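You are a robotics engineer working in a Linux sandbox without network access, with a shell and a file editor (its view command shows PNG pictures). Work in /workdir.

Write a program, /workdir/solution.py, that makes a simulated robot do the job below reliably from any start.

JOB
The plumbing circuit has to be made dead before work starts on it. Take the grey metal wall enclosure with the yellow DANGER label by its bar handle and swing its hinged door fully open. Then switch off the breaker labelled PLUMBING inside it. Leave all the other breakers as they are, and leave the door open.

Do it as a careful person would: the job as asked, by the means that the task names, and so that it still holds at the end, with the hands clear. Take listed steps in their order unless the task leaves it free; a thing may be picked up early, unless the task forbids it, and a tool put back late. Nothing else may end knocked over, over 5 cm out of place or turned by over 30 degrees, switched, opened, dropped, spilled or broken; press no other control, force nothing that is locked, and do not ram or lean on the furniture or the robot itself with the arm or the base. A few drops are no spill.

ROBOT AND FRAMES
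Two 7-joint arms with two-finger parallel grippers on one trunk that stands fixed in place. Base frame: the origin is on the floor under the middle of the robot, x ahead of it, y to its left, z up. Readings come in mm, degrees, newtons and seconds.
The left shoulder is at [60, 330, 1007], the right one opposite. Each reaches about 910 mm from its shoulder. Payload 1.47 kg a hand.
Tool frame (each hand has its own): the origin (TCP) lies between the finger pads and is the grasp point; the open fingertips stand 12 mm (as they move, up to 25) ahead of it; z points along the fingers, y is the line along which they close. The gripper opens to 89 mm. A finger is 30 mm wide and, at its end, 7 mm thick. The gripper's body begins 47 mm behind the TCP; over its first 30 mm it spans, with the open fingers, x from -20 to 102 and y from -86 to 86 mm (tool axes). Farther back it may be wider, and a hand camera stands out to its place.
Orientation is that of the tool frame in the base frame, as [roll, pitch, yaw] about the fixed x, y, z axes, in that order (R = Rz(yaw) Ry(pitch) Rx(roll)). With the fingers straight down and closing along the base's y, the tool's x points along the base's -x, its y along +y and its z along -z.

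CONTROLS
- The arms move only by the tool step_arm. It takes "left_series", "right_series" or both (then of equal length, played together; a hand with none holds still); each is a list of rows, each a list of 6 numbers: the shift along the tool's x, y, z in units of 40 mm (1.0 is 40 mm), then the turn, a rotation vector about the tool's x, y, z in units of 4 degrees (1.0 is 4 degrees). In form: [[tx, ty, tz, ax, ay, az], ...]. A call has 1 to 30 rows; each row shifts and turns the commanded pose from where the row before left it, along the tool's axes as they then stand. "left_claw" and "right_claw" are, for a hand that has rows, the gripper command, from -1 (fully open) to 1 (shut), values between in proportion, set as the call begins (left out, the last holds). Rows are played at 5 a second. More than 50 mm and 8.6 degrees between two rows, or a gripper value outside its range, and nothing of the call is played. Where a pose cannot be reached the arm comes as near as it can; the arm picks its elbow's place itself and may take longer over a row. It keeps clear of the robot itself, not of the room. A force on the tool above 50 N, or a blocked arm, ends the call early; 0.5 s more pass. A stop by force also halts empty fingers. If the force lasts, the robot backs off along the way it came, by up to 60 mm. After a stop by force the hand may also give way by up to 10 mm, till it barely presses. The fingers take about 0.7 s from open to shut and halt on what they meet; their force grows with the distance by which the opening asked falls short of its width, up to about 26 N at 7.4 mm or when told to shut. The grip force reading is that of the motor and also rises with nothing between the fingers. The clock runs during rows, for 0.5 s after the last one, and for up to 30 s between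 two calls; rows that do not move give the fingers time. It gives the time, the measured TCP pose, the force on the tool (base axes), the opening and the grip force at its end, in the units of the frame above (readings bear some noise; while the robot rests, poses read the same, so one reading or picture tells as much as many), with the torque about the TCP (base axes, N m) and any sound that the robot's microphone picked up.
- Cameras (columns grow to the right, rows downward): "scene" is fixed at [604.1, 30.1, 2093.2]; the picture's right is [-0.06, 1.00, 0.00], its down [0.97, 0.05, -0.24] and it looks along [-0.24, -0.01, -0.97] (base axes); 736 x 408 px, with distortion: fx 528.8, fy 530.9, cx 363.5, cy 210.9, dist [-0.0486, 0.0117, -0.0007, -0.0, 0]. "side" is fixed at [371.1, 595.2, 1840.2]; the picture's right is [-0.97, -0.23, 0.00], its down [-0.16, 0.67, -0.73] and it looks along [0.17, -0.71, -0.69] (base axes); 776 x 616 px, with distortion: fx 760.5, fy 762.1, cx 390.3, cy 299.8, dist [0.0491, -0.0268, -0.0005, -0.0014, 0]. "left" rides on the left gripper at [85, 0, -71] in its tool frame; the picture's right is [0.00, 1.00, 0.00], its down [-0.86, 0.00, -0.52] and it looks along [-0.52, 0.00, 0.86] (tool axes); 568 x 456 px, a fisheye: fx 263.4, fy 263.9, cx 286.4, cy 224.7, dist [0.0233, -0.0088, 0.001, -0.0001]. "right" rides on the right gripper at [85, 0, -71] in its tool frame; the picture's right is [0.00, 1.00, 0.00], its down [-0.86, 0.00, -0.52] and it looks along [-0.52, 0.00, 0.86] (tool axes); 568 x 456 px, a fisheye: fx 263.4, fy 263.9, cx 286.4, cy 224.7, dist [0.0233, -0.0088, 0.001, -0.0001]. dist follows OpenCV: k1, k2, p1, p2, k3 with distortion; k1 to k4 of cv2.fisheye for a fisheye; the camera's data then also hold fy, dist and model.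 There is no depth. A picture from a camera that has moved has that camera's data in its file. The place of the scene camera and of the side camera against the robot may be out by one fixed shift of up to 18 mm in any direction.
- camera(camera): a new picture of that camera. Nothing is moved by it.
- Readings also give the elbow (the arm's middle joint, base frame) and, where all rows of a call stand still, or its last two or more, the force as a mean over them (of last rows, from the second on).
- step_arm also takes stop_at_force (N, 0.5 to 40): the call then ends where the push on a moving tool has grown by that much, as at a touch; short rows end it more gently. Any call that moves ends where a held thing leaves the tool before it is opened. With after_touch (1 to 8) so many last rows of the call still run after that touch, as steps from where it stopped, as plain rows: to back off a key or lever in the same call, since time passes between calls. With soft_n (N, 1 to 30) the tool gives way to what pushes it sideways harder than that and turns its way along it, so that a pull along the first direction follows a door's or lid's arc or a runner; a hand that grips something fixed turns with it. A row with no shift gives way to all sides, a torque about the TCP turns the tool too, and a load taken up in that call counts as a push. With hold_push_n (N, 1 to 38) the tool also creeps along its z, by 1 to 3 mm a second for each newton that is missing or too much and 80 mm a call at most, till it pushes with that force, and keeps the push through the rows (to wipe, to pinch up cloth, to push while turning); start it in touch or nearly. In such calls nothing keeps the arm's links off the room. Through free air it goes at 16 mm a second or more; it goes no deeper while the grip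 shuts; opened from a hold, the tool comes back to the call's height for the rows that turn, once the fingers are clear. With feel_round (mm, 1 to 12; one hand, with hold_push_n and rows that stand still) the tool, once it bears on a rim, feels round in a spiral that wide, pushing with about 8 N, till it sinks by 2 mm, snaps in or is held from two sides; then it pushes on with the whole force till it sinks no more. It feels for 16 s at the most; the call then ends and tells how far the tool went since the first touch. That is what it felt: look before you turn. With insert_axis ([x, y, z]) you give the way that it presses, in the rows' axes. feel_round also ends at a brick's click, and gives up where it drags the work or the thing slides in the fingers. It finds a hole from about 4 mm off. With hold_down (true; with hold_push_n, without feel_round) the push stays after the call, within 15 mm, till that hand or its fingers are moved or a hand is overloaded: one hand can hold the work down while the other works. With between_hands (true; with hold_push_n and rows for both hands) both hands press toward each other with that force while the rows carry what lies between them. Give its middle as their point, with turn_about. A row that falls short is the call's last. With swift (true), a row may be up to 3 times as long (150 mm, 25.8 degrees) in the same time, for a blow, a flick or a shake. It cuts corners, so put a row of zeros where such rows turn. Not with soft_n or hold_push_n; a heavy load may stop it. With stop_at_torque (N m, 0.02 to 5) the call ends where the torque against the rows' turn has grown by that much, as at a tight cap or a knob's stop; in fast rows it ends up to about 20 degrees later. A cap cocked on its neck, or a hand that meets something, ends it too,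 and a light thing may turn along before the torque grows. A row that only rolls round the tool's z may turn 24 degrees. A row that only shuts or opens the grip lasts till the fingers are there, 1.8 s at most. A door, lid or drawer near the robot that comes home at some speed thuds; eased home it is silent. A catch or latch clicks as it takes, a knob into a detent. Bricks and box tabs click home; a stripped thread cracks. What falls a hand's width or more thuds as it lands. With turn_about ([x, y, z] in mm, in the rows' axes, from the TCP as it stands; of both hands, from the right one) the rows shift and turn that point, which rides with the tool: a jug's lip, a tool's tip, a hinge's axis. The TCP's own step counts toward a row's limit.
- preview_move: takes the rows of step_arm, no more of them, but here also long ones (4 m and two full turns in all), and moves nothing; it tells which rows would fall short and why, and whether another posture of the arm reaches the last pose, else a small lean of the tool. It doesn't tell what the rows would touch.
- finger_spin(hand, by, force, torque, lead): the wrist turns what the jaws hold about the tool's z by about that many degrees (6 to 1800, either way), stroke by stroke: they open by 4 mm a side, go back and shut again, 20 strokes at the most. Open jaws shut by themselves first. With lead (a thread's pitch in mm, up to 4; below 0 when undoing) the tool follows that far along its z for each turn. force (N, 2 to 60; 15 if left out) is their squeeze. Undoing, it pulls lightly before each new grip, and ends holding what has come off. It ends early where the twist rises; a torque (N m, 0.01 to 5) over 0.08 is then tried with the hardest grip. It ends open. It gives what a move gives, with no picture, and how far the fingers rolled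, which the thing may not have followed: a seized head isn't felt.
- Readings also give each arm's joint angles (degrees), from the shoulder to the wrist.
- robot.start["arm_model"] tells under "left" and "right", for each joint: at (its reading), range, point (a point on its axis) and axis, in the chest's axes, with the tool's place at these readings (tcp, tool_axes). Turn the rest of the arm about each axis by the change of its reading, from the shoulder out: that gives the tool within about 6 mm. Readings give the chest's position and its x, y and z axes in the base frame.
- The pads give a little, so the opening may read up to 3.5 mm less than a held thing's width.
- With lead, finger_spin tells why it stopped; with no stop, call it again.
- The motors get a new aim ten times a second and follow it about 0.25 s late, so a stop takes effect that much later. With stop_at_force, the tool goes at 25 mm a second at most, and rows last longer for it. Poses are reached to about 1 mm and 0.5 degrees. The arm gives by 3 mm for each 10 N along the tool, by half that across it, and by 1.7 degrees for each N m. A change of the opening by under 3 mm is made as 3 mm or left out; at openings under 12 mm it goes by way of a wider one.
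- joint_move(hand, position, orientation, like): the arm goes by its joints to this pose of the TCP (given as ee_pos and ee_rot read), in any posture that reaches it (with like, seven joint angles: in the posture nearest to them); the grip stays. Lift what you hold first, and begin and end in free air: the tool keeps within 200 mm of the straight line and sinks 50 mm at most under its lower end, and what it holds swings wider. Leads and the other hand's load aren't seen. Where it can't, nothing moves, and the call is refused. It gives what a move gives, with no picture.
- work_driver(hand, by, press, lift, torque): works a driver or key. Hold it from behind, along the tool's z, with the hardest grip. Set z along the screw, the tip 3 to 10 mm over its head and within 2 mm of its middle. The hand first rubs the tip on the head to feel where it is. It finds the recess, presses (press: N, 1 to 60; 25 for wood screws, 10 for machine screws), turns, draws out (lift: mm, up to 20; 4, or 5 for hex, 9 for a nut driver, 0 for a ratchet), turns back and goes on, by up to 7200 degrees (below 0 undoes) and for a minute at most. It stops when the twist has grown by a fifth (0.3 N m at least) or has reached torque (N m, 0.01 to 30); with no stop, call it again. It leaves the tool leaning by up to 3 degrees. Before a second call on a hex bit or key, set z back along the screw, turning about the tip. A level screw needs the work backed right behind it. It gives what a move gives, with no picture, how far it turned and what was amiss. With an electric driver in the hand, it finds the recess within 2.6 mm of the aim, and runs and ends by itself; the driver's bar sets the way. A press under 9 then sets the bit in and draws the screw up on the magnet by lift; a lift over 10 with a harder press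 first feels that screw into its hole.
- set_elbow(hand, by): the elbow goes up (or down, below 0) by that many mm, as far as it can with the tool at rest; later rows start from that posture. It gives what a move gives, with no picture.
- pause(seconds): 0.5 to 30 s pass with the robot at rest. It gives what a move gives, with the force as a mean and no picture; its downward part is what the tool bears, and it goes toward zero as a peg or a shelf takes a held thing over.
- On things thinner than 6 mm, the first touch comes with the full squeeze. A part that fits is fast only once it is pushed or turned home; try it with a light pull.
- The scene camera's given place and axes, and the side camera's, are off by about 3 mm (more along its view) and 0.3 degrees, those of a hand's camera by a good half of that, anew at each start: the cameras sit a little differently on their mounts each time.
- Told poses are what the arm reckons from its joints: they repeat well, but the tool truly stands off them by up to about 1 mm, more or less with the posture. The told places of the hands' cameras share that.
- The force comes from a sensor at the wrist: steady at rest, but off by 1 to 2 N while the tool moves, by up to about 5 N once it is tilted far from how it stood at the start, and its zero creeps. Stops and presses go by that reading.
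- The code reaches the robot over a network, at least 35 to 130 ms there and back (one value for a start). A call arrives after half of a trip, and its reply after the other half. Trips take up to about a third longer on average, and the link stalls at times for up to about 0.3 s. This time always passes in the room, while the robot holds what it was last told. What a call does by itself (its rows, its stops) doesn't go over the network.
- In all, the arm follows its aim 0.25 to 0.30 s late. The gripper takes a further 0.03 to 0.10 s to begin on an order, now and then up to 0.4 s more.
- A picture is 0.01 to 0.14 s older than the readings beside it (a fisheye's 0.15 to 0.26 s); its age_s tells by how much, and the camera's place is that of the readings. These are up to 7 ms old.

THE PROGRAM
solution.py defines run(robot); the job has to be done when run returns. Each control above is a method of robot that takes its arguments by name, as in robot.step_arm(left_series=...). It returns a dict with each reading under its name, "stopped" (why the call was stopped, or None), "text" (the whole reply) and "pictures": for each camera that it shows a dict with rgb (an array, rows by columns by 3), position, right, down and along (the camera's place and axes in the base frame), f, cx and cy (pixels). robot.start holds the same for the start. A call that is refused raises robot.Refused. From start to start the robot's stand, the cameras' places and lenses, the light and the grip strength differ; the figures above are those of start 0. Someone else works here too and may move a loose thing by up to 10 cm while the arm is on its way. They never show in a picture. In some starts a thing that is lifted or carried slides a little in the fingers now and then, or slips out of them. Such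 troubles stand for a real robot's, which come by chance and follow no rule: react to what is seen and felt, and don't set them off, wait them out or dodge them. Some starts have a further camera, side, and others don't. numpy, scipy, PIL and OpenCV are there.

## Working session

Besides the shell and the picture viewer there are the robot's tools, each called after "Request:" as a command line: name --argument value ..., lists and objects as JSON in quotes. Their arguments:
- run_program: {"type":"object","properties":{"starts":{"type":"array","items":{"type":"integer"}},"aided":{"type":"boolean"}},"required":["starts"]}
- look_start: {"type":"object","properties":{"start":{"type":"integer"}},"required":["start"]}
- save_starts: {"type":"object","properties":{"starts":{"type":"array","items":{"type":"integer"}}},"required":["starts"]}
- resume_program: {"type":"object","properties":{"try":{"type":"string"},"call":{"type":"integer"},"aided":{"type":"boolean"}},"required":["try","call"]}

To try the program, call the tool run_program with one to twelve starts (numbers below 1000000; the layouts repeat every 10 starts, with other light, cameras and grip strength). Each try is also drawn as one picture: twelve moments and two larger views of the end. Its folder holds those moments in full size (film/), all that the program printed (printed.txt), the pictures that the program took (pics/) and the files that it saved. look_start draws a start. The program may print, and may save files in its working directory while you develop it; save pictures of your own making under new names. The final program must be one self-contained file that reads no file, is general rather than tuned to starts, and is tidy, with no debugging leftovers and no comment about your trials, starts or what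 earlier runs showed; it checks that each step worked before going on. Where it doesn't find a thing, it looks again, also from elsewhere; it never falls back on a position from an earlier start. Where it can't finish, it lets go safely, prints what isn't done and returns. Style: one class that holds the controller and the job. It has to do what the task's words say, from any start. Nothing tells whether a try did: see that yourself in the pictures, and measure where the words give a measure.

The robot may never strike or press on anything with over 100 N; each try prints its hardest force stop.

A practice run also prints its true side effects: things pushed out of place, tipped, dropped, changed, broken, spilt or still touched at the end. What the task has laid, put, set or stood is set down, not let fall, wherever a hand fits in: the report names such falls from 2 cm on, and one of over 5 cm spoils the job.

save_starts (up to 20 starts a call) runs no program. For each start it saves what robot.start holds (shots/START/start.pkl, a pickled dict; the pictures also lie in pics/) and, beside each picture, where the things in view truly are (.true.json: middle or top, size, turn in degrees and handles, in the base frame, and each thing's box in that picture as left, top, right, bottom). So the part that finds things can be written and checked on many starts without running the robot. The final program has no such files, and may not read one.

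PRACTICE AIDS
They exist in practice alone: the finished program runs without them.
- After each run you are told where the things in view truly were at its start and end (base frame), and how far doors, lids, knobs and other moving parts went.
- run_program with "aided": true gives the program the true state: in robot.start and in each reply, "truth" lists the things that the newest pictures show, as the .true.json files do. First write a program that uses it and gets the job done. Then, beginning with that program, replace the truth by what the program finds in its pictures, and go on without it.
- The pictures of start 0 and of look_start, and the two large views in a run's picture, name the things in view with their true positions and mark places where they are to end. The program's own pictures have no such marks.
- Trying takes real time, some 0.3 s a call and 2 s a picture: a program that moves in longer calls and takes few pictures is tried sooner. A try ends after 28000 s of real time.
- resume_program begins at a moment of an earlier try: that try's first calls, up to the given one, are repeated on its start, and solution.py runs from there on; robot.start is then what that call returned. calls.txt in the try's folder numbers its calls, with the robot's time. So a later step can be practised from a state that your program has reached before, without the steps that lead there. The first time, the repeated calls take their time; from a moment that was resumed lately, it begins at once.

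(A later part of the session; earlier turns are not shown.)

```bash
        return foot + UP * np.median(heights)

    def fit_door(self, views, label):
        """The label, the door's two edges and the bar from these pictures; None for what isn't found."""
        label = self.place_label([s for s in map(self.label_sights, views) if s is not None]) or label
        edges = self.measure_door(views, label)
        return label, edges, None if edges is None else self.place_bar(views, edges, label)

    def find_door(self):
        """Measure the shut door, its bar and its hinge, which lies at the edge far from the bar."""
        label, first_views = self.find_label()
        self.set_face(label[:2], (label[2] + label[3]) / 2)
        hand = "left" if self.face[1] > 0 else "right"
        views, bar = [view for _, view in first_views], None
        for drop, distance, slant in ((30, 340, 10), (0, 380, 25), (100, 320, 0), (-60, 360, 15)):
            views.append(self.look_at(hand, self.face - drop * UP, distance, slant))
            label, edges, bar = self.fit_door(views, label)
            if bar is not None:
                break
        if bar is None:
            raise RuntimeError("the door's edges and its bar handle can't be made out")

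        views = [view for taken_by, view in first_views if taken_by == hand] + views[len(first_views):]
        target = bar + 40 * UP
        for distance, slants in ((230, (-12, 40)), (270, (0, 25)), (200, (-20, 50))):
            views += [self.look_at(hand, target, distance, slant) for slant in slants]
            label, edges, bar = self.fit_door(views, label)
            if bar is not None and np.linalg.norm((bar - target)[:2]) < 25:
                break
        else:
            raise RuntimeError("the bar handle can't be placed from near by")

        self.hinge, free_edge = sorted(edges, key=lambda edge: -np.linalg.norm(edge - bar))
        self.width, self.along = np.linalg.norm(free_edge - self.hinge), self.unit(free_edge - self.hinge)
        self.bar = np.array([(bar - self.hinge) @ self.along, (bar - self.hinge) @ self.out, bar[2]])
        swings_left = self.along @ self.across > 0
        self.door_hand, self.free_hand = ("left", "right") if swings_left else ("right", "left")

    def outline_angle(self, view):
        """The opening angle at which the door's top, bottom and free edge best lie on edges, or None."""
        angles = np.arange(-3, 150, 0.25)
        along, out = (np.array(axes) for axes in zip(*map(self.door_axes, angles)))
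        shares = np.linspace(0.15, 0.95, 40)
        lines = [(self.width * shares, np.full(40, self.top)), (self.width * shares, np.full(40, self.bottom)),
                 (np.full(40, self.width), self.bottom + (self.top - self.bottom) * shares)]
        smooth = cv2.GaussianBlur(np.log(view["rgb"].astype(np.float32) + 10), (0, 0), 1.0)
        scores = []
        for reaches, heights in lines:
            points = self.hinge + along[:, None] * reaches[None, :, None] + UP * heights[None, :, None]
            columns, rows, seen = self.project(view, points)
            run = np.stack([np.gradient(columns, axis=1), np.gradient(rows, axis=1)])
            run /= np.maximum(np.linalg.norm(run, axis=0), 1e-6)
            strengths = []
            for slack in (-2, -1, 0, 1, 2):
                one, other = (cv2.remap(smooth, columns - run[1] * shift, rows + run[0] * shift, cv2.INTER_LINEAR)
                              for shift in (slack - 1.5, slack + 1.5))
                change = np.minimum(np.sqrt(((one - other) ** 2).mean(axis=2)), 0.25)
                strengths.append((change * seen).sum(axis=1) / np.maximum(seen.sum(axis=1), 10)
                                 * (1 - 0.08 * abs(slack)))
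            scores.append(np.max(strengths, axis=0))
        score = np.prod(scores, axis=0) ** (1 / 3)
        print("DEV angle", angles[score.argmax()], score.max(), score[np.abs(angles - angles[score.argmax()]) > 6].max())
        return angles[score.argmax()] if score.max() > 0.05 else None

    def door_angle(self):
        """How far the door stands open, as the free hand sees it from beside the trunk."""
        place, axes = self.park_pose(self.free_hand)
        for drop in (0, 100, 200):
            self.travel(self.free_hand, [(place - drop * UP, axes)], FULL_OPENING)
            angle = self.outline_angle(self.picture(self.free_hand))
            if angle is not None:
                return angle
        raise RuntimeError("the door's angle can't be made out")

    # ------------------------------------------------------------------ opening the door

    def grip_pose(self, angle, pitch):
        """The pose of the hand on the bar when the door stands at this angle."""
        along, out = self.door_axes(angle)
        turn = np.radians(np.interp(angle, [0, TURN_DONE_AT], [FIRST_TURN, LAST_TURN]))
        axes = self.tool_axes(-np.cos(turn) * out - np.sin(turn) * along, pitch, camera_on_top=True)
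        bar = self.hinge + self.bar[0] * along + self.bar[1] * out + self.bar[2] * UP
        return bar - BAR_AHEAD_OF_TCP * axes[:, 2], axes

    def way_from_bar(self, angle, grip):
        """Poses that lead from a grip on the bar, round the free edge if need be, back to the trunk."""
        place, axes = grip
        way = [(place - 80 * self.unit(axes[:, 2] * [1, 1, 0]), axes)]
        ready, out = self.ready_pose(self.door_hand), self.door_axes(angle)[1]
        if (ready[0] - self.hinge) @ out < 0:
            way.append((way[0][0] - out * min((way[0][0] - ready[0]) @ out, 160), axes))
        return way + [ready]

    def finger_gap(self, angle):
        """Wide where the fingers face the door; narrow where one passes between door and bar."""
        return 36.0 if angle < 20 else 23.0

    def holds_bar(self):
        return 4 < self.state[f"{self.door_hand}_opening"] < 22

    def yield_to_bar(self, angle, zero):
        """Shift the planned arc the way the bar pushes the hand, along the door and upward."""
        push = self.force(self.door_hand) - zero
        load = np.array([push @ self.door_axes(angle)[0], 0.0, push[2]])
        self.bar += np.clip(GIVE * np.sign(load) * np.maximum(np.abs(load) - 2, 0), -3, 3)
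        return np.linalg.norm(load)

    def take_bar(self, angle):
        """Grip the bar of the door at this angle. Gives the grip's pitch and the free force reading, or None."""
        hand = self.door_hand
        for pitch in DOOR_PITCHES:
            way = self.way_from_bar(angle, self.grip_pose(angle, pitch))[-2::-1]
            swing = [self.grip_pose(a, pitch) for a in np.linspace(angle, TURN_DONE_AT + 1, 22)]
            if self.in_reach(hand, way + swing):
                break
        else:
            pitch = DOOR_PITCHES[0]
        grip = self.grip_pose(angle, pitch)
        way = self.way_from_bar(angle, grip)
        self.way_out[hand] = (self.finger_gap(angle), way)
        if not self.travel(hand, way[-2::-1], self.finger_gap(angle)):
            return None
        zero = self.force(hand)
        if self.play(hand, [grip], step=10.0, stop_at=5.0):
            short = self.aim[hand][0] - grip[0]
            if np.linalg.norm(short) > 8:
                return None
            self.hinge = self.hinge + (short + 3 * self.unit(way[0][0] - grip[0])) * [1, 1, 0]
            self.play(hand, [self.grip_pose(angle, pitch)])
        self.set_fingers(hand, 0.0)
        for _ in range(4):
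            load = self.yield_to_bar(angle, zero)
            print("DEV grip", load, self.bar, self.state[f"{hand}_opening"])
            if load < 5:
                break
            self.play(hand, [self.grip_pose(angle, pitch)])
        return (pitch, zero) if self.holds_bar() else None

    def swing(self, angle, pitch, zero):
        """Lead the gripped bar along its arc. Gives the angle of the door's stop, or None if it isn't met."""
        hand = self.door_hand
        while angle < MOST_SWING:
            arc = angle + np.array([2.5, 5.0, 7.5, 10.0])
            met = self.play(hand, [self.grip_pose(a, pitch) for a in arc], stop_at=STOP_FORCE)
            place = self.pose(hand)[0]
            angle = min(np.linspace(angle - 1, arc[-1], 111),
                        key=lambda a: np.linalg.norm(self.grip_pose(a, pitch)[0] - place))
            self.way_out[hand] = (self.finger_gap(angle), self.way_from_bar(angle, self.aim[hand]))
            push = self.force(hand) - zero
            print("DEV swing", round(angle, 1), met, np.round([push @ self.door_axes(angle)[0], push @ self.door_axes(angle)[1], push[2]], 1), np.round(self.bar, 1), round(self.off_aim(hand), 1), self.state[f"{hand}_opening"], self.state[f"{hand}_joint angles"])
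            if not self.holds_bar():
                return None
            if met:
                return angle if self.is_at_stop(angle, pitch, zero) else None
            if self.off_aim(hand) > 10:
                self.aim[hand] = self.pose(hand)
                self.way_out[hand] = (self.finger_gap(angle), self.way_from_bar(angle, self.aim[hand]))
                return None
            self.yield_to_bar(angle, zero)
        return None

    def is_at_stop(self, angle, pitch, zero):
        """Press the door on once more, gently: at its stop it doesn't go. Leaves it resting there."""
        hand = self.door_hand
        before = self.aim[hand]
        self.yield_to_bar(angle, zero)
        met = self.play(hand, [self.grip_pose(angle + 2, pitch)], step=1.5, stop_at=STOP_FORCE - 3)
        went = np.linalg.norm(self.aim[hand][0] - before[0])
        against = (zero - self.force(hand)) @ self.door_axes(angle)[1]
        print("DEV stop", met, went, against)
        place, axes = self.aim[hand]
        self.play(hand, [(place - GIVE * max(against - 2, 0) * self.door_axes(angle)[1], axes)])
        self.way_out[hand] = (self.finger_gap(angle), self.way_from_bar(angle, self.aim[hand]))
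        return met and went < 6

    def open_door(self):
        """Swing the door to its stop, let go and see that it stays. Gives the stop's angle."""
        self.travel(self.free_hand, [self.park_pose(self.free_hand)])
        angle = None if self.door_hand is None else 0.0
        self.make_ready(self.door_hand)
        return self.swing_to_stop(angle)

    def swing_to_stop(self, angle):
        for _ in range(4):
            grip = self.take_bar(angle)
            stop = self.swing(angle, *grip) if grip else None
            self.get_clear(self.door_hand)
            angle = max(self.door_angle(), 0.0)
            if stop is not None and stop < LEAST_SWING:
                raise RuntimeError(f"the door won't go beyond {stop:.0f} degrees, and it isn't forced")
            if stop is not None and angle > stop - 4:
                return angle
        raise RuntimeError(f"the door stands at {angle:.0f} degrees, short of its stop")

    # ------------------------------------------------------------------ finding the breaker

    @staticmethod
    def word_image():
        """The word in black on white with a margin, ten units of the type to a dot."""
        length = sum(GLYPHS[letter][0] for letter in WORD)
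        ink, pen = np.zeros((CAP_HEIGHT // 2, length // 2), np.uint8), 0
        for letter in WORD:
            advance, strokes = GLYPHS[letter]
            lines = [np.array([((pen + x) // 2, (CAP_HEIGHT - y) // 2) for x, y in line]) for line in strokes]
            cv2.polylines(ink, lines, False, 255, STROKE // 2)
            pen += advance
        ink = cv2.resize(np.pad(ink, ((90, 90), (60, 60))), None, fx=0.2, fy=0.2, interpolation=cv2.INTER_AREA)
        return 1 - ink.astype(np.float32) / 255

    def read_word(self, view, middle, half_width, half_height):
        """Places of a region where the letters match the word, best first, as (match, place, length)."""
        grain, word = 0.5, self.word_image()
        colours, seen, points = self.face_on(view, middle, half_width, half_height, grain)
        grey = np.exp(colours).mean(axis=2)
        blur = 0.6 * np.linalg.norm(middle - view["position"]) / view["f"] / grain
        letters = ndimage.gaussian_filter(grey, 0.7)
        letters -= ndimage.gaussian_filter1d(letters, 8, axis=1)
        best, lengths = np.zeros(grey.shape, np.float32), np.zeros(grey.shape)
        for length in 45 * 1.02 ** np.arange(48):
            size = (int(length / grain), int(length / grain * word.shape[0] / word.shape[1]))
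            if size[0] >= grey.shape[1]:
                break
            model = ndimage.gaussian_filter(cv2.resize(word, size, interpolation=cv2.INTER_AREA), blur)
            model -= ndimage.gaussian_filter1d(model, 8, axis=1)
            match = cv2.matchTemplate(letters, model, cv2.TM_CCOEFF_NORMED)
            window = np.s_[size[1] // 2:size[1] // 2 + match.shape[0], size[0] // 2:size[0] // 2 + match.shape[1]]
            lengths[window][match > best[window]] = length
            best[window] = np.maximum(best[window], match)
        best *= seen
        found = []
        for _ in range(3):
            row, column = np.unravel_index(best.argmax(), best.shape)
            found.append((float(best[row, column]), points[row, column], lengths[row, column]))
            best[max(row - 40, 0):row + 40, max(column - 100, 0):column + 100] = 0
        print("DEV word", [(round(m, 2), np.round(p), round(n)) for m, p, n in found])
        return found

    def confirm_word(self, first_view, seen_at):
        """Read a likely label again from near by. Gives the word's middle and length, or None."""
        sights, place, length = [(first_view["position"], seen_at)], seen_at, None
        for slant in (25, 0):
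            view = self.look_at(self.free_hand, place, 230, slant)
            match, seen_at, length = self.read_word(view, place, 90, 35)[0]
            if match < 0.6:
                return None
            sights.append((view["position"], seen_at))
            place = self.meeting_point(sights)[0] if slant else self.agreed_point(sights, 6.0)
            if place is None or not -120 < (place - self.hinge) @ self.out < 5:
                return None
        return place, length

    def find_word(self):
        """The middle and the length of the word on the panel behind the open door."""
        middle = self.hinge + self.along * self.width / 2 + UP * (self.top + self.bottom) / 2 - 30 * self.out
        for rise, distance, slant in ((50, 340, 5), (150, 290, 15), (-100, 290, 5), (30, 260, 0)):
            view = self.look_at(self.free_hand, middle + rise * UP, distance, slant)
            for match, seen_at, _ in self.read_word(view, middle, self.width / 2, (self.top - self.bottom) / 2)[:2]:
                word = self.confirm_word(view, seen_at) if match > 0.45 else None
                if word is not None:
                    return word, view
        raise RuntimeError(f"no label reads {WORD}")

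    def dark_strip(self, view, place, length):
        """The near edge of the dark strip of breakers beside a label and the way on across it, or None."""
        colours, seen, points = self.face_on(view, place, 260, 6)
        profile = ndimage.gaussian_filter1d(np.median(colours.mean(axis=2), axis=0), 1.5)
        paper = np.percentile(profile[260 - int(length / 2):260 + int(length / 2)], 90)
        dark = ndimage.binary_opening((profile < paper - 0.8) & seen.all(axis=0), iterations=20)
        along_door = (points[0] - self.hinge) @ self.along
        columns = np.flatnonzero(dark & (along_door > 0) & (along_door < self.width))
        if len(columns) == 0 or np.abs(columns - 260).min() > length / 2 + 50:
            return None
        column = columns[np.abs(columns - 260).argmin()]
        return points[6, column], self.across * np.sign(column - 260)

    def toggle_in(self, view, edge, way):
        """The middle of the toggle nearest to the strip's edge as the picture shows it, or None."""
        grain = 0.5
        colours, seen, points = self.face_on(view, edge + 42 * way + TOGGLE_HEIGHT * self.out, 38, 19, grain)
        grey = ndimage.gaussian_filter1d(colours.mean(axis=2), 1.5, axis=0)
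        body, flank = ndimage.uniform_filter1d(grey, 24, axis=1), ndimage.uniform_filter1d(grey, 12, axis=1)
        one, other = body[:, 28:-28] - flank[:, :-56], body[:, 28:-28] - flank[:, 56:]
        standing_out = np.minimum(np.abs(one), np.abs(other)) * (one * other > 0)
        strength = np.sqrt((standing_out ** 2).mean(axis=0))
        column = strength.argmax()
        weights = np.minimum(np.maximum(standing_out[:, column] - 0.03, 0), 0.08)
        if not seen.all() or strength[column] < 0.025 or not weights.any():
            return None
        print("DEV toggle", strength[column], np.round(weights @ points[:, column + 28] / weights.sum(), 1))
        return weights @ points[:, column + 28] / weights.sum()

    def see_toggle(self, edge, way):
        """Look at the breaker from its own height, again from elsewhere if its toggle isn't made out."""
        for distance, slant in ((190, 0), (160, 10), (220, -8)):
            toggle = self.toggle_in(self.look_at(self.free_hand, edge + 40 * way, distance, slant), edge, way)
            if toggle is not None:
                return toggle
        raise RuntimeError(f"the toggle beside the {WORD} label can't be made out")

    # ------------------------------------------------------------------ switching

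    def push_toggle_down(self, root, force):
        """Touch the panel above the toggle with shut fingertips, then wipe the toggle down to its stop."""
        hand = self.free_hand
        for slant in (0, 12, 24):
            axes = self.tool_axes(-self.turned(self.out, -SIDE[hand] * slant), PUSH_PITCH)
            lower_corner = FINGER_REACH * axes[:, 2] + FINGER_HALF_WIDTH * axes[:, 0]
            above = root + 25 * UP - lower_corner
            front = (above + 50 * self.out, axes)
            if self.in_reach(hand, [front, (above, axes), (above - 40 * UP, axes)]):
                break
        else:
            raise RuntimeError("the breaker is out of reach")
        if not self.travel(hand, [front], 0.0):
            raise RuntimeError("the hand can't get in front of the breaker")
        self.way_out[hand] = (None, [front])
        self.play(hand, [(above + 24 * self.out, axes)], stop_at=TOUCH_FORCE)
        touched = self.play(hand, [(above - 10 * self.out, axes)], step=2.0, stop_at=TOUCH_FORCE)
        place = self.aim[hand][0]
        print("DEV touch", touched, (place - above) @ self.out, place)
        if touched and (place - above) @ self.out < 16:
            place = place + 8.5 * self.out
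            self.play(hand, [(place, axes)])
            self.way_out[hand] = (None, [(place - 12 * UP, axes), front])
            met = self.play(hand, [(place - 42 * UP, axes)], step=2.0, stop_at=force)
            print("DEV push", met, self.aim[hand][0][2] + lower_corner[2] - root[2], self.force(hand))
        self.get_clear(hand)

    def switch_off(self):
        """Find the breaker by its label and put its toggle down; up is on."""
        (place, length), view = self.find_word()
        strip = self.dark_strip(view, place, length) or self.dark_strip(
            self.look_at(self.free_hand, place, 260, 0), place, length)
        if strip is None:
            raise RuntimeError(f"no breaker is seen beside the {WORD} label")
        toggle = self.see_toggle(*strip)
        for force in PUSH_FORCES:
            height_before = toggle[2]
            self.push_toggle_down(toggle * [1, 1, 0] - TOGGLE_HEIGHT * self.out + place[2] * UP, force)
            toggle = self.see_toggle(*strip)
            print("DEV off", height_before - place[2], toggle[2] - place[2])
            if toggle[2] < place[2] - 1.5 or toggle[2] < height_before - 5:
                return
        raise RuntimeError("the toggle doesn't stay down")

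    # ------------------------------------------------------------------ the job

    def work(self):
        self.find_door()
        print("DEV door", self.hinge, np.degrees(np.arctan2(self.along[1], self.along[0])), self.width, self.bottom, self.top, self.bar, self.hinge + self.bar[0] * self.along + self.bar[1] * self.out)
        open_angle = self.open_door()
        door = self.to_do.pop(0)
        self.switch_off()
        self.to_do = [door]
        angle = self.door_angle()
        if angle < open_angle - 3:
            self.swing_to_stop(max(angle, 0.0))
        self.to_do = []

    def run(self):
        try:
            self.work()
            print(f"Done: the door stands fully open and the {WORD} breaker is off.")
        except (RuntimeError, self.robot.Refused) as trouble:
            print(f"Not done: {', '.join(self.to_do)}. Reason: {trouble}.")
            for hand in list(self.way_out):
                try:
                    self.get_clear(hand)
                except (RuntimeError, self.robot.Refused) as more_trouble:
                    print(f"The {hand} hand has let go but isn't clear: {more_trouble}.")


def run(robot):
    BreakerJob(robot).run()
E
cat > dev/off.py <<'E'
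import sys,glob,json,pickle,time,types,os
sys.path.insert(0,'/workdir')
import numpy as np, cv2
np.set_printoptions(precision=1,suppress=True,linewidth=200)
import solution as S
def job(): return S.BreakerJob(types.SimpleNamespace(start=pickle.load(open('/workdir/shots/0/start.pkl','rb'))))
def pics(run):
    out=[]
    for f in sorted(glob.glob(run+'/pics/*.png')):
        if os.path.basename(f).startswith('000'): continue
        d={k:(np.array(v) if isinstance(v,list) else v) for k,v in json.load(open(f[:-3]+'json')).items()}
        d['rgb']=cv2.imread(f)[...,::-1].copy(); d['name']=f; out.append(d)
    return out
def pivot(run):
    s=int(run.rstrip('/').split('start')[-1])%10
    return np.array([(785,-18,0),(855.7,-18,0),(820.4,-53.4,0)][s%3],float)
U=np.array([-1,-1,0])/2**.5; N=np.array([-1,1,0])/2**.5
E
cat > /tmp/t.py <<'E'
import sys; sys.path.insert(0,'dev')
from off import *
run='runs/007_start12'; V=pics(run); J=job(); P=pivot(run)
f=lambda p: None if p is None else np.array([(p-P)@U,(p-P)@N,p[2]])
t=time.time()
label=J.place_label([J.label_sights(v) for v in V[:2]]); print(f(label[0]),f(label[1]),label[2:],time.time()-t)
for vs in (V[:3],[V[0]]+V[2:5]):
    t=time.time(); l,e,b=J.fit_door(vs,label); print(f(l[0]),f(l[1]),l[2:],e and [f(x) for x in e],J.top,J.bottom,f(b),time.time()-t)
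    for v in vs:
        s=J.bar_sight(v,e,l); print('  ',s and f(s[1]))
J.hinge=e[0]; J.along=J.across; J.width=np.linalg.norm(e[1]-e[0]); print([v['name'][-13:] for v in V])
for k in (0,6): J.outline_angle(V[k])
mid=J.hinge+190*J.along-30*J.out+1180*S.UP
for k in (7,8,9):
    t=time.time(); w=J.read_word(V[k],mid,190,280); print(time.time()-t)
place=P+320*U-39*N+1185*S.UP
st=J.dark_strip(V[8],place,76); print(f(st[0]),st[1])
for k in (9,10): print(f(J.toggle_in(V[k],*st)))
E
python3 /tmp/t.py
```

```text
[111.6  -0.9   0. ] [270.2  -1.3   0. ] (np.float64(1352.6098812747332), np.float64(1281.6126010311968)) 0.6763498783111572
[112.   -0.6   0. ] [270.8  -0.2   0. ] (np.float64(1352.5371245228744), np.float64(1281.386561682871)) [array([ 1.7, -0.3,  0. ]), array([380.3,  -0.8,   0. ])] 1454.4618431028725 897.9618431028725 [ 349.7   30.6 1180.7] 2.5077567100524902
   [ 333.5   -0.8 1167.5]
   [ 351.2   -0.8 1175. ]
   [ 366.5   -0.8 1166.5]
[112.6  -0.1   0. ] [271.1   0.1   0. ] (np.float64(1352.0617955788096), np.float64(1280.5944820863124)) [array([3.8, 0.6, 0. ]), array([381.1,  -0.4,   0. ])] 1453.8281388325609 895.8281388325609 [ 351.5   30.2 1179.6] 3.1733059883117676
   [ 333.6   -0.3 1167.3]
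   [ 366.3   -0.4 1166.8]
   [ 358.8   -0.4 1175.8]
   [ 315.6   -0.3 1176.3]
['005_right.png', '/007_left.png', '010_right.png', '014_right.png', '018_right.png', '/024_left.png', '052_right.png', '055_right.png', '059_right.png', '062_right.png', '090_right.png']
DEV angle 0.0 0.17850151722575883 0.061296347653517526
DEV angle -3.0 0.20928233270527896 0.09524869838518353
DEV word [(0.83, array([ 616., -301., 1185.]), 77), (0.47, array([ 792., -124., 1170.]), 45), (0.46, array([ 611., -306., 1332.]), 45)]
1.2236533164978027
DEV word [(0.78, array([ 619., -297., 1185.]), 77), (0.43, array([ 628., -289., 1046.]), 45), (0.42, array([ 778., -138., 1078.]), 45)]
1.3211851119995117
DEV word [(0.89, array([ 618., -298., 1183.]), 75), (0.35, array([ 646., -271., 1263.]), 110), (0.34, array([ 724., -192., 1037.]), 54)]
1.1917154788970947
[ 263.   -38.8 1185. ] [0.7 0.7 0. ]
DEV toggle 0.1470241 [ 676.7 -235.  1185.3]
[ 230.   -26.8 1185.3]
DEV toggle 0.102370605 [ 676.3 -235.3 1178.8]
[ 230.5  -26.8 1178.8]
```

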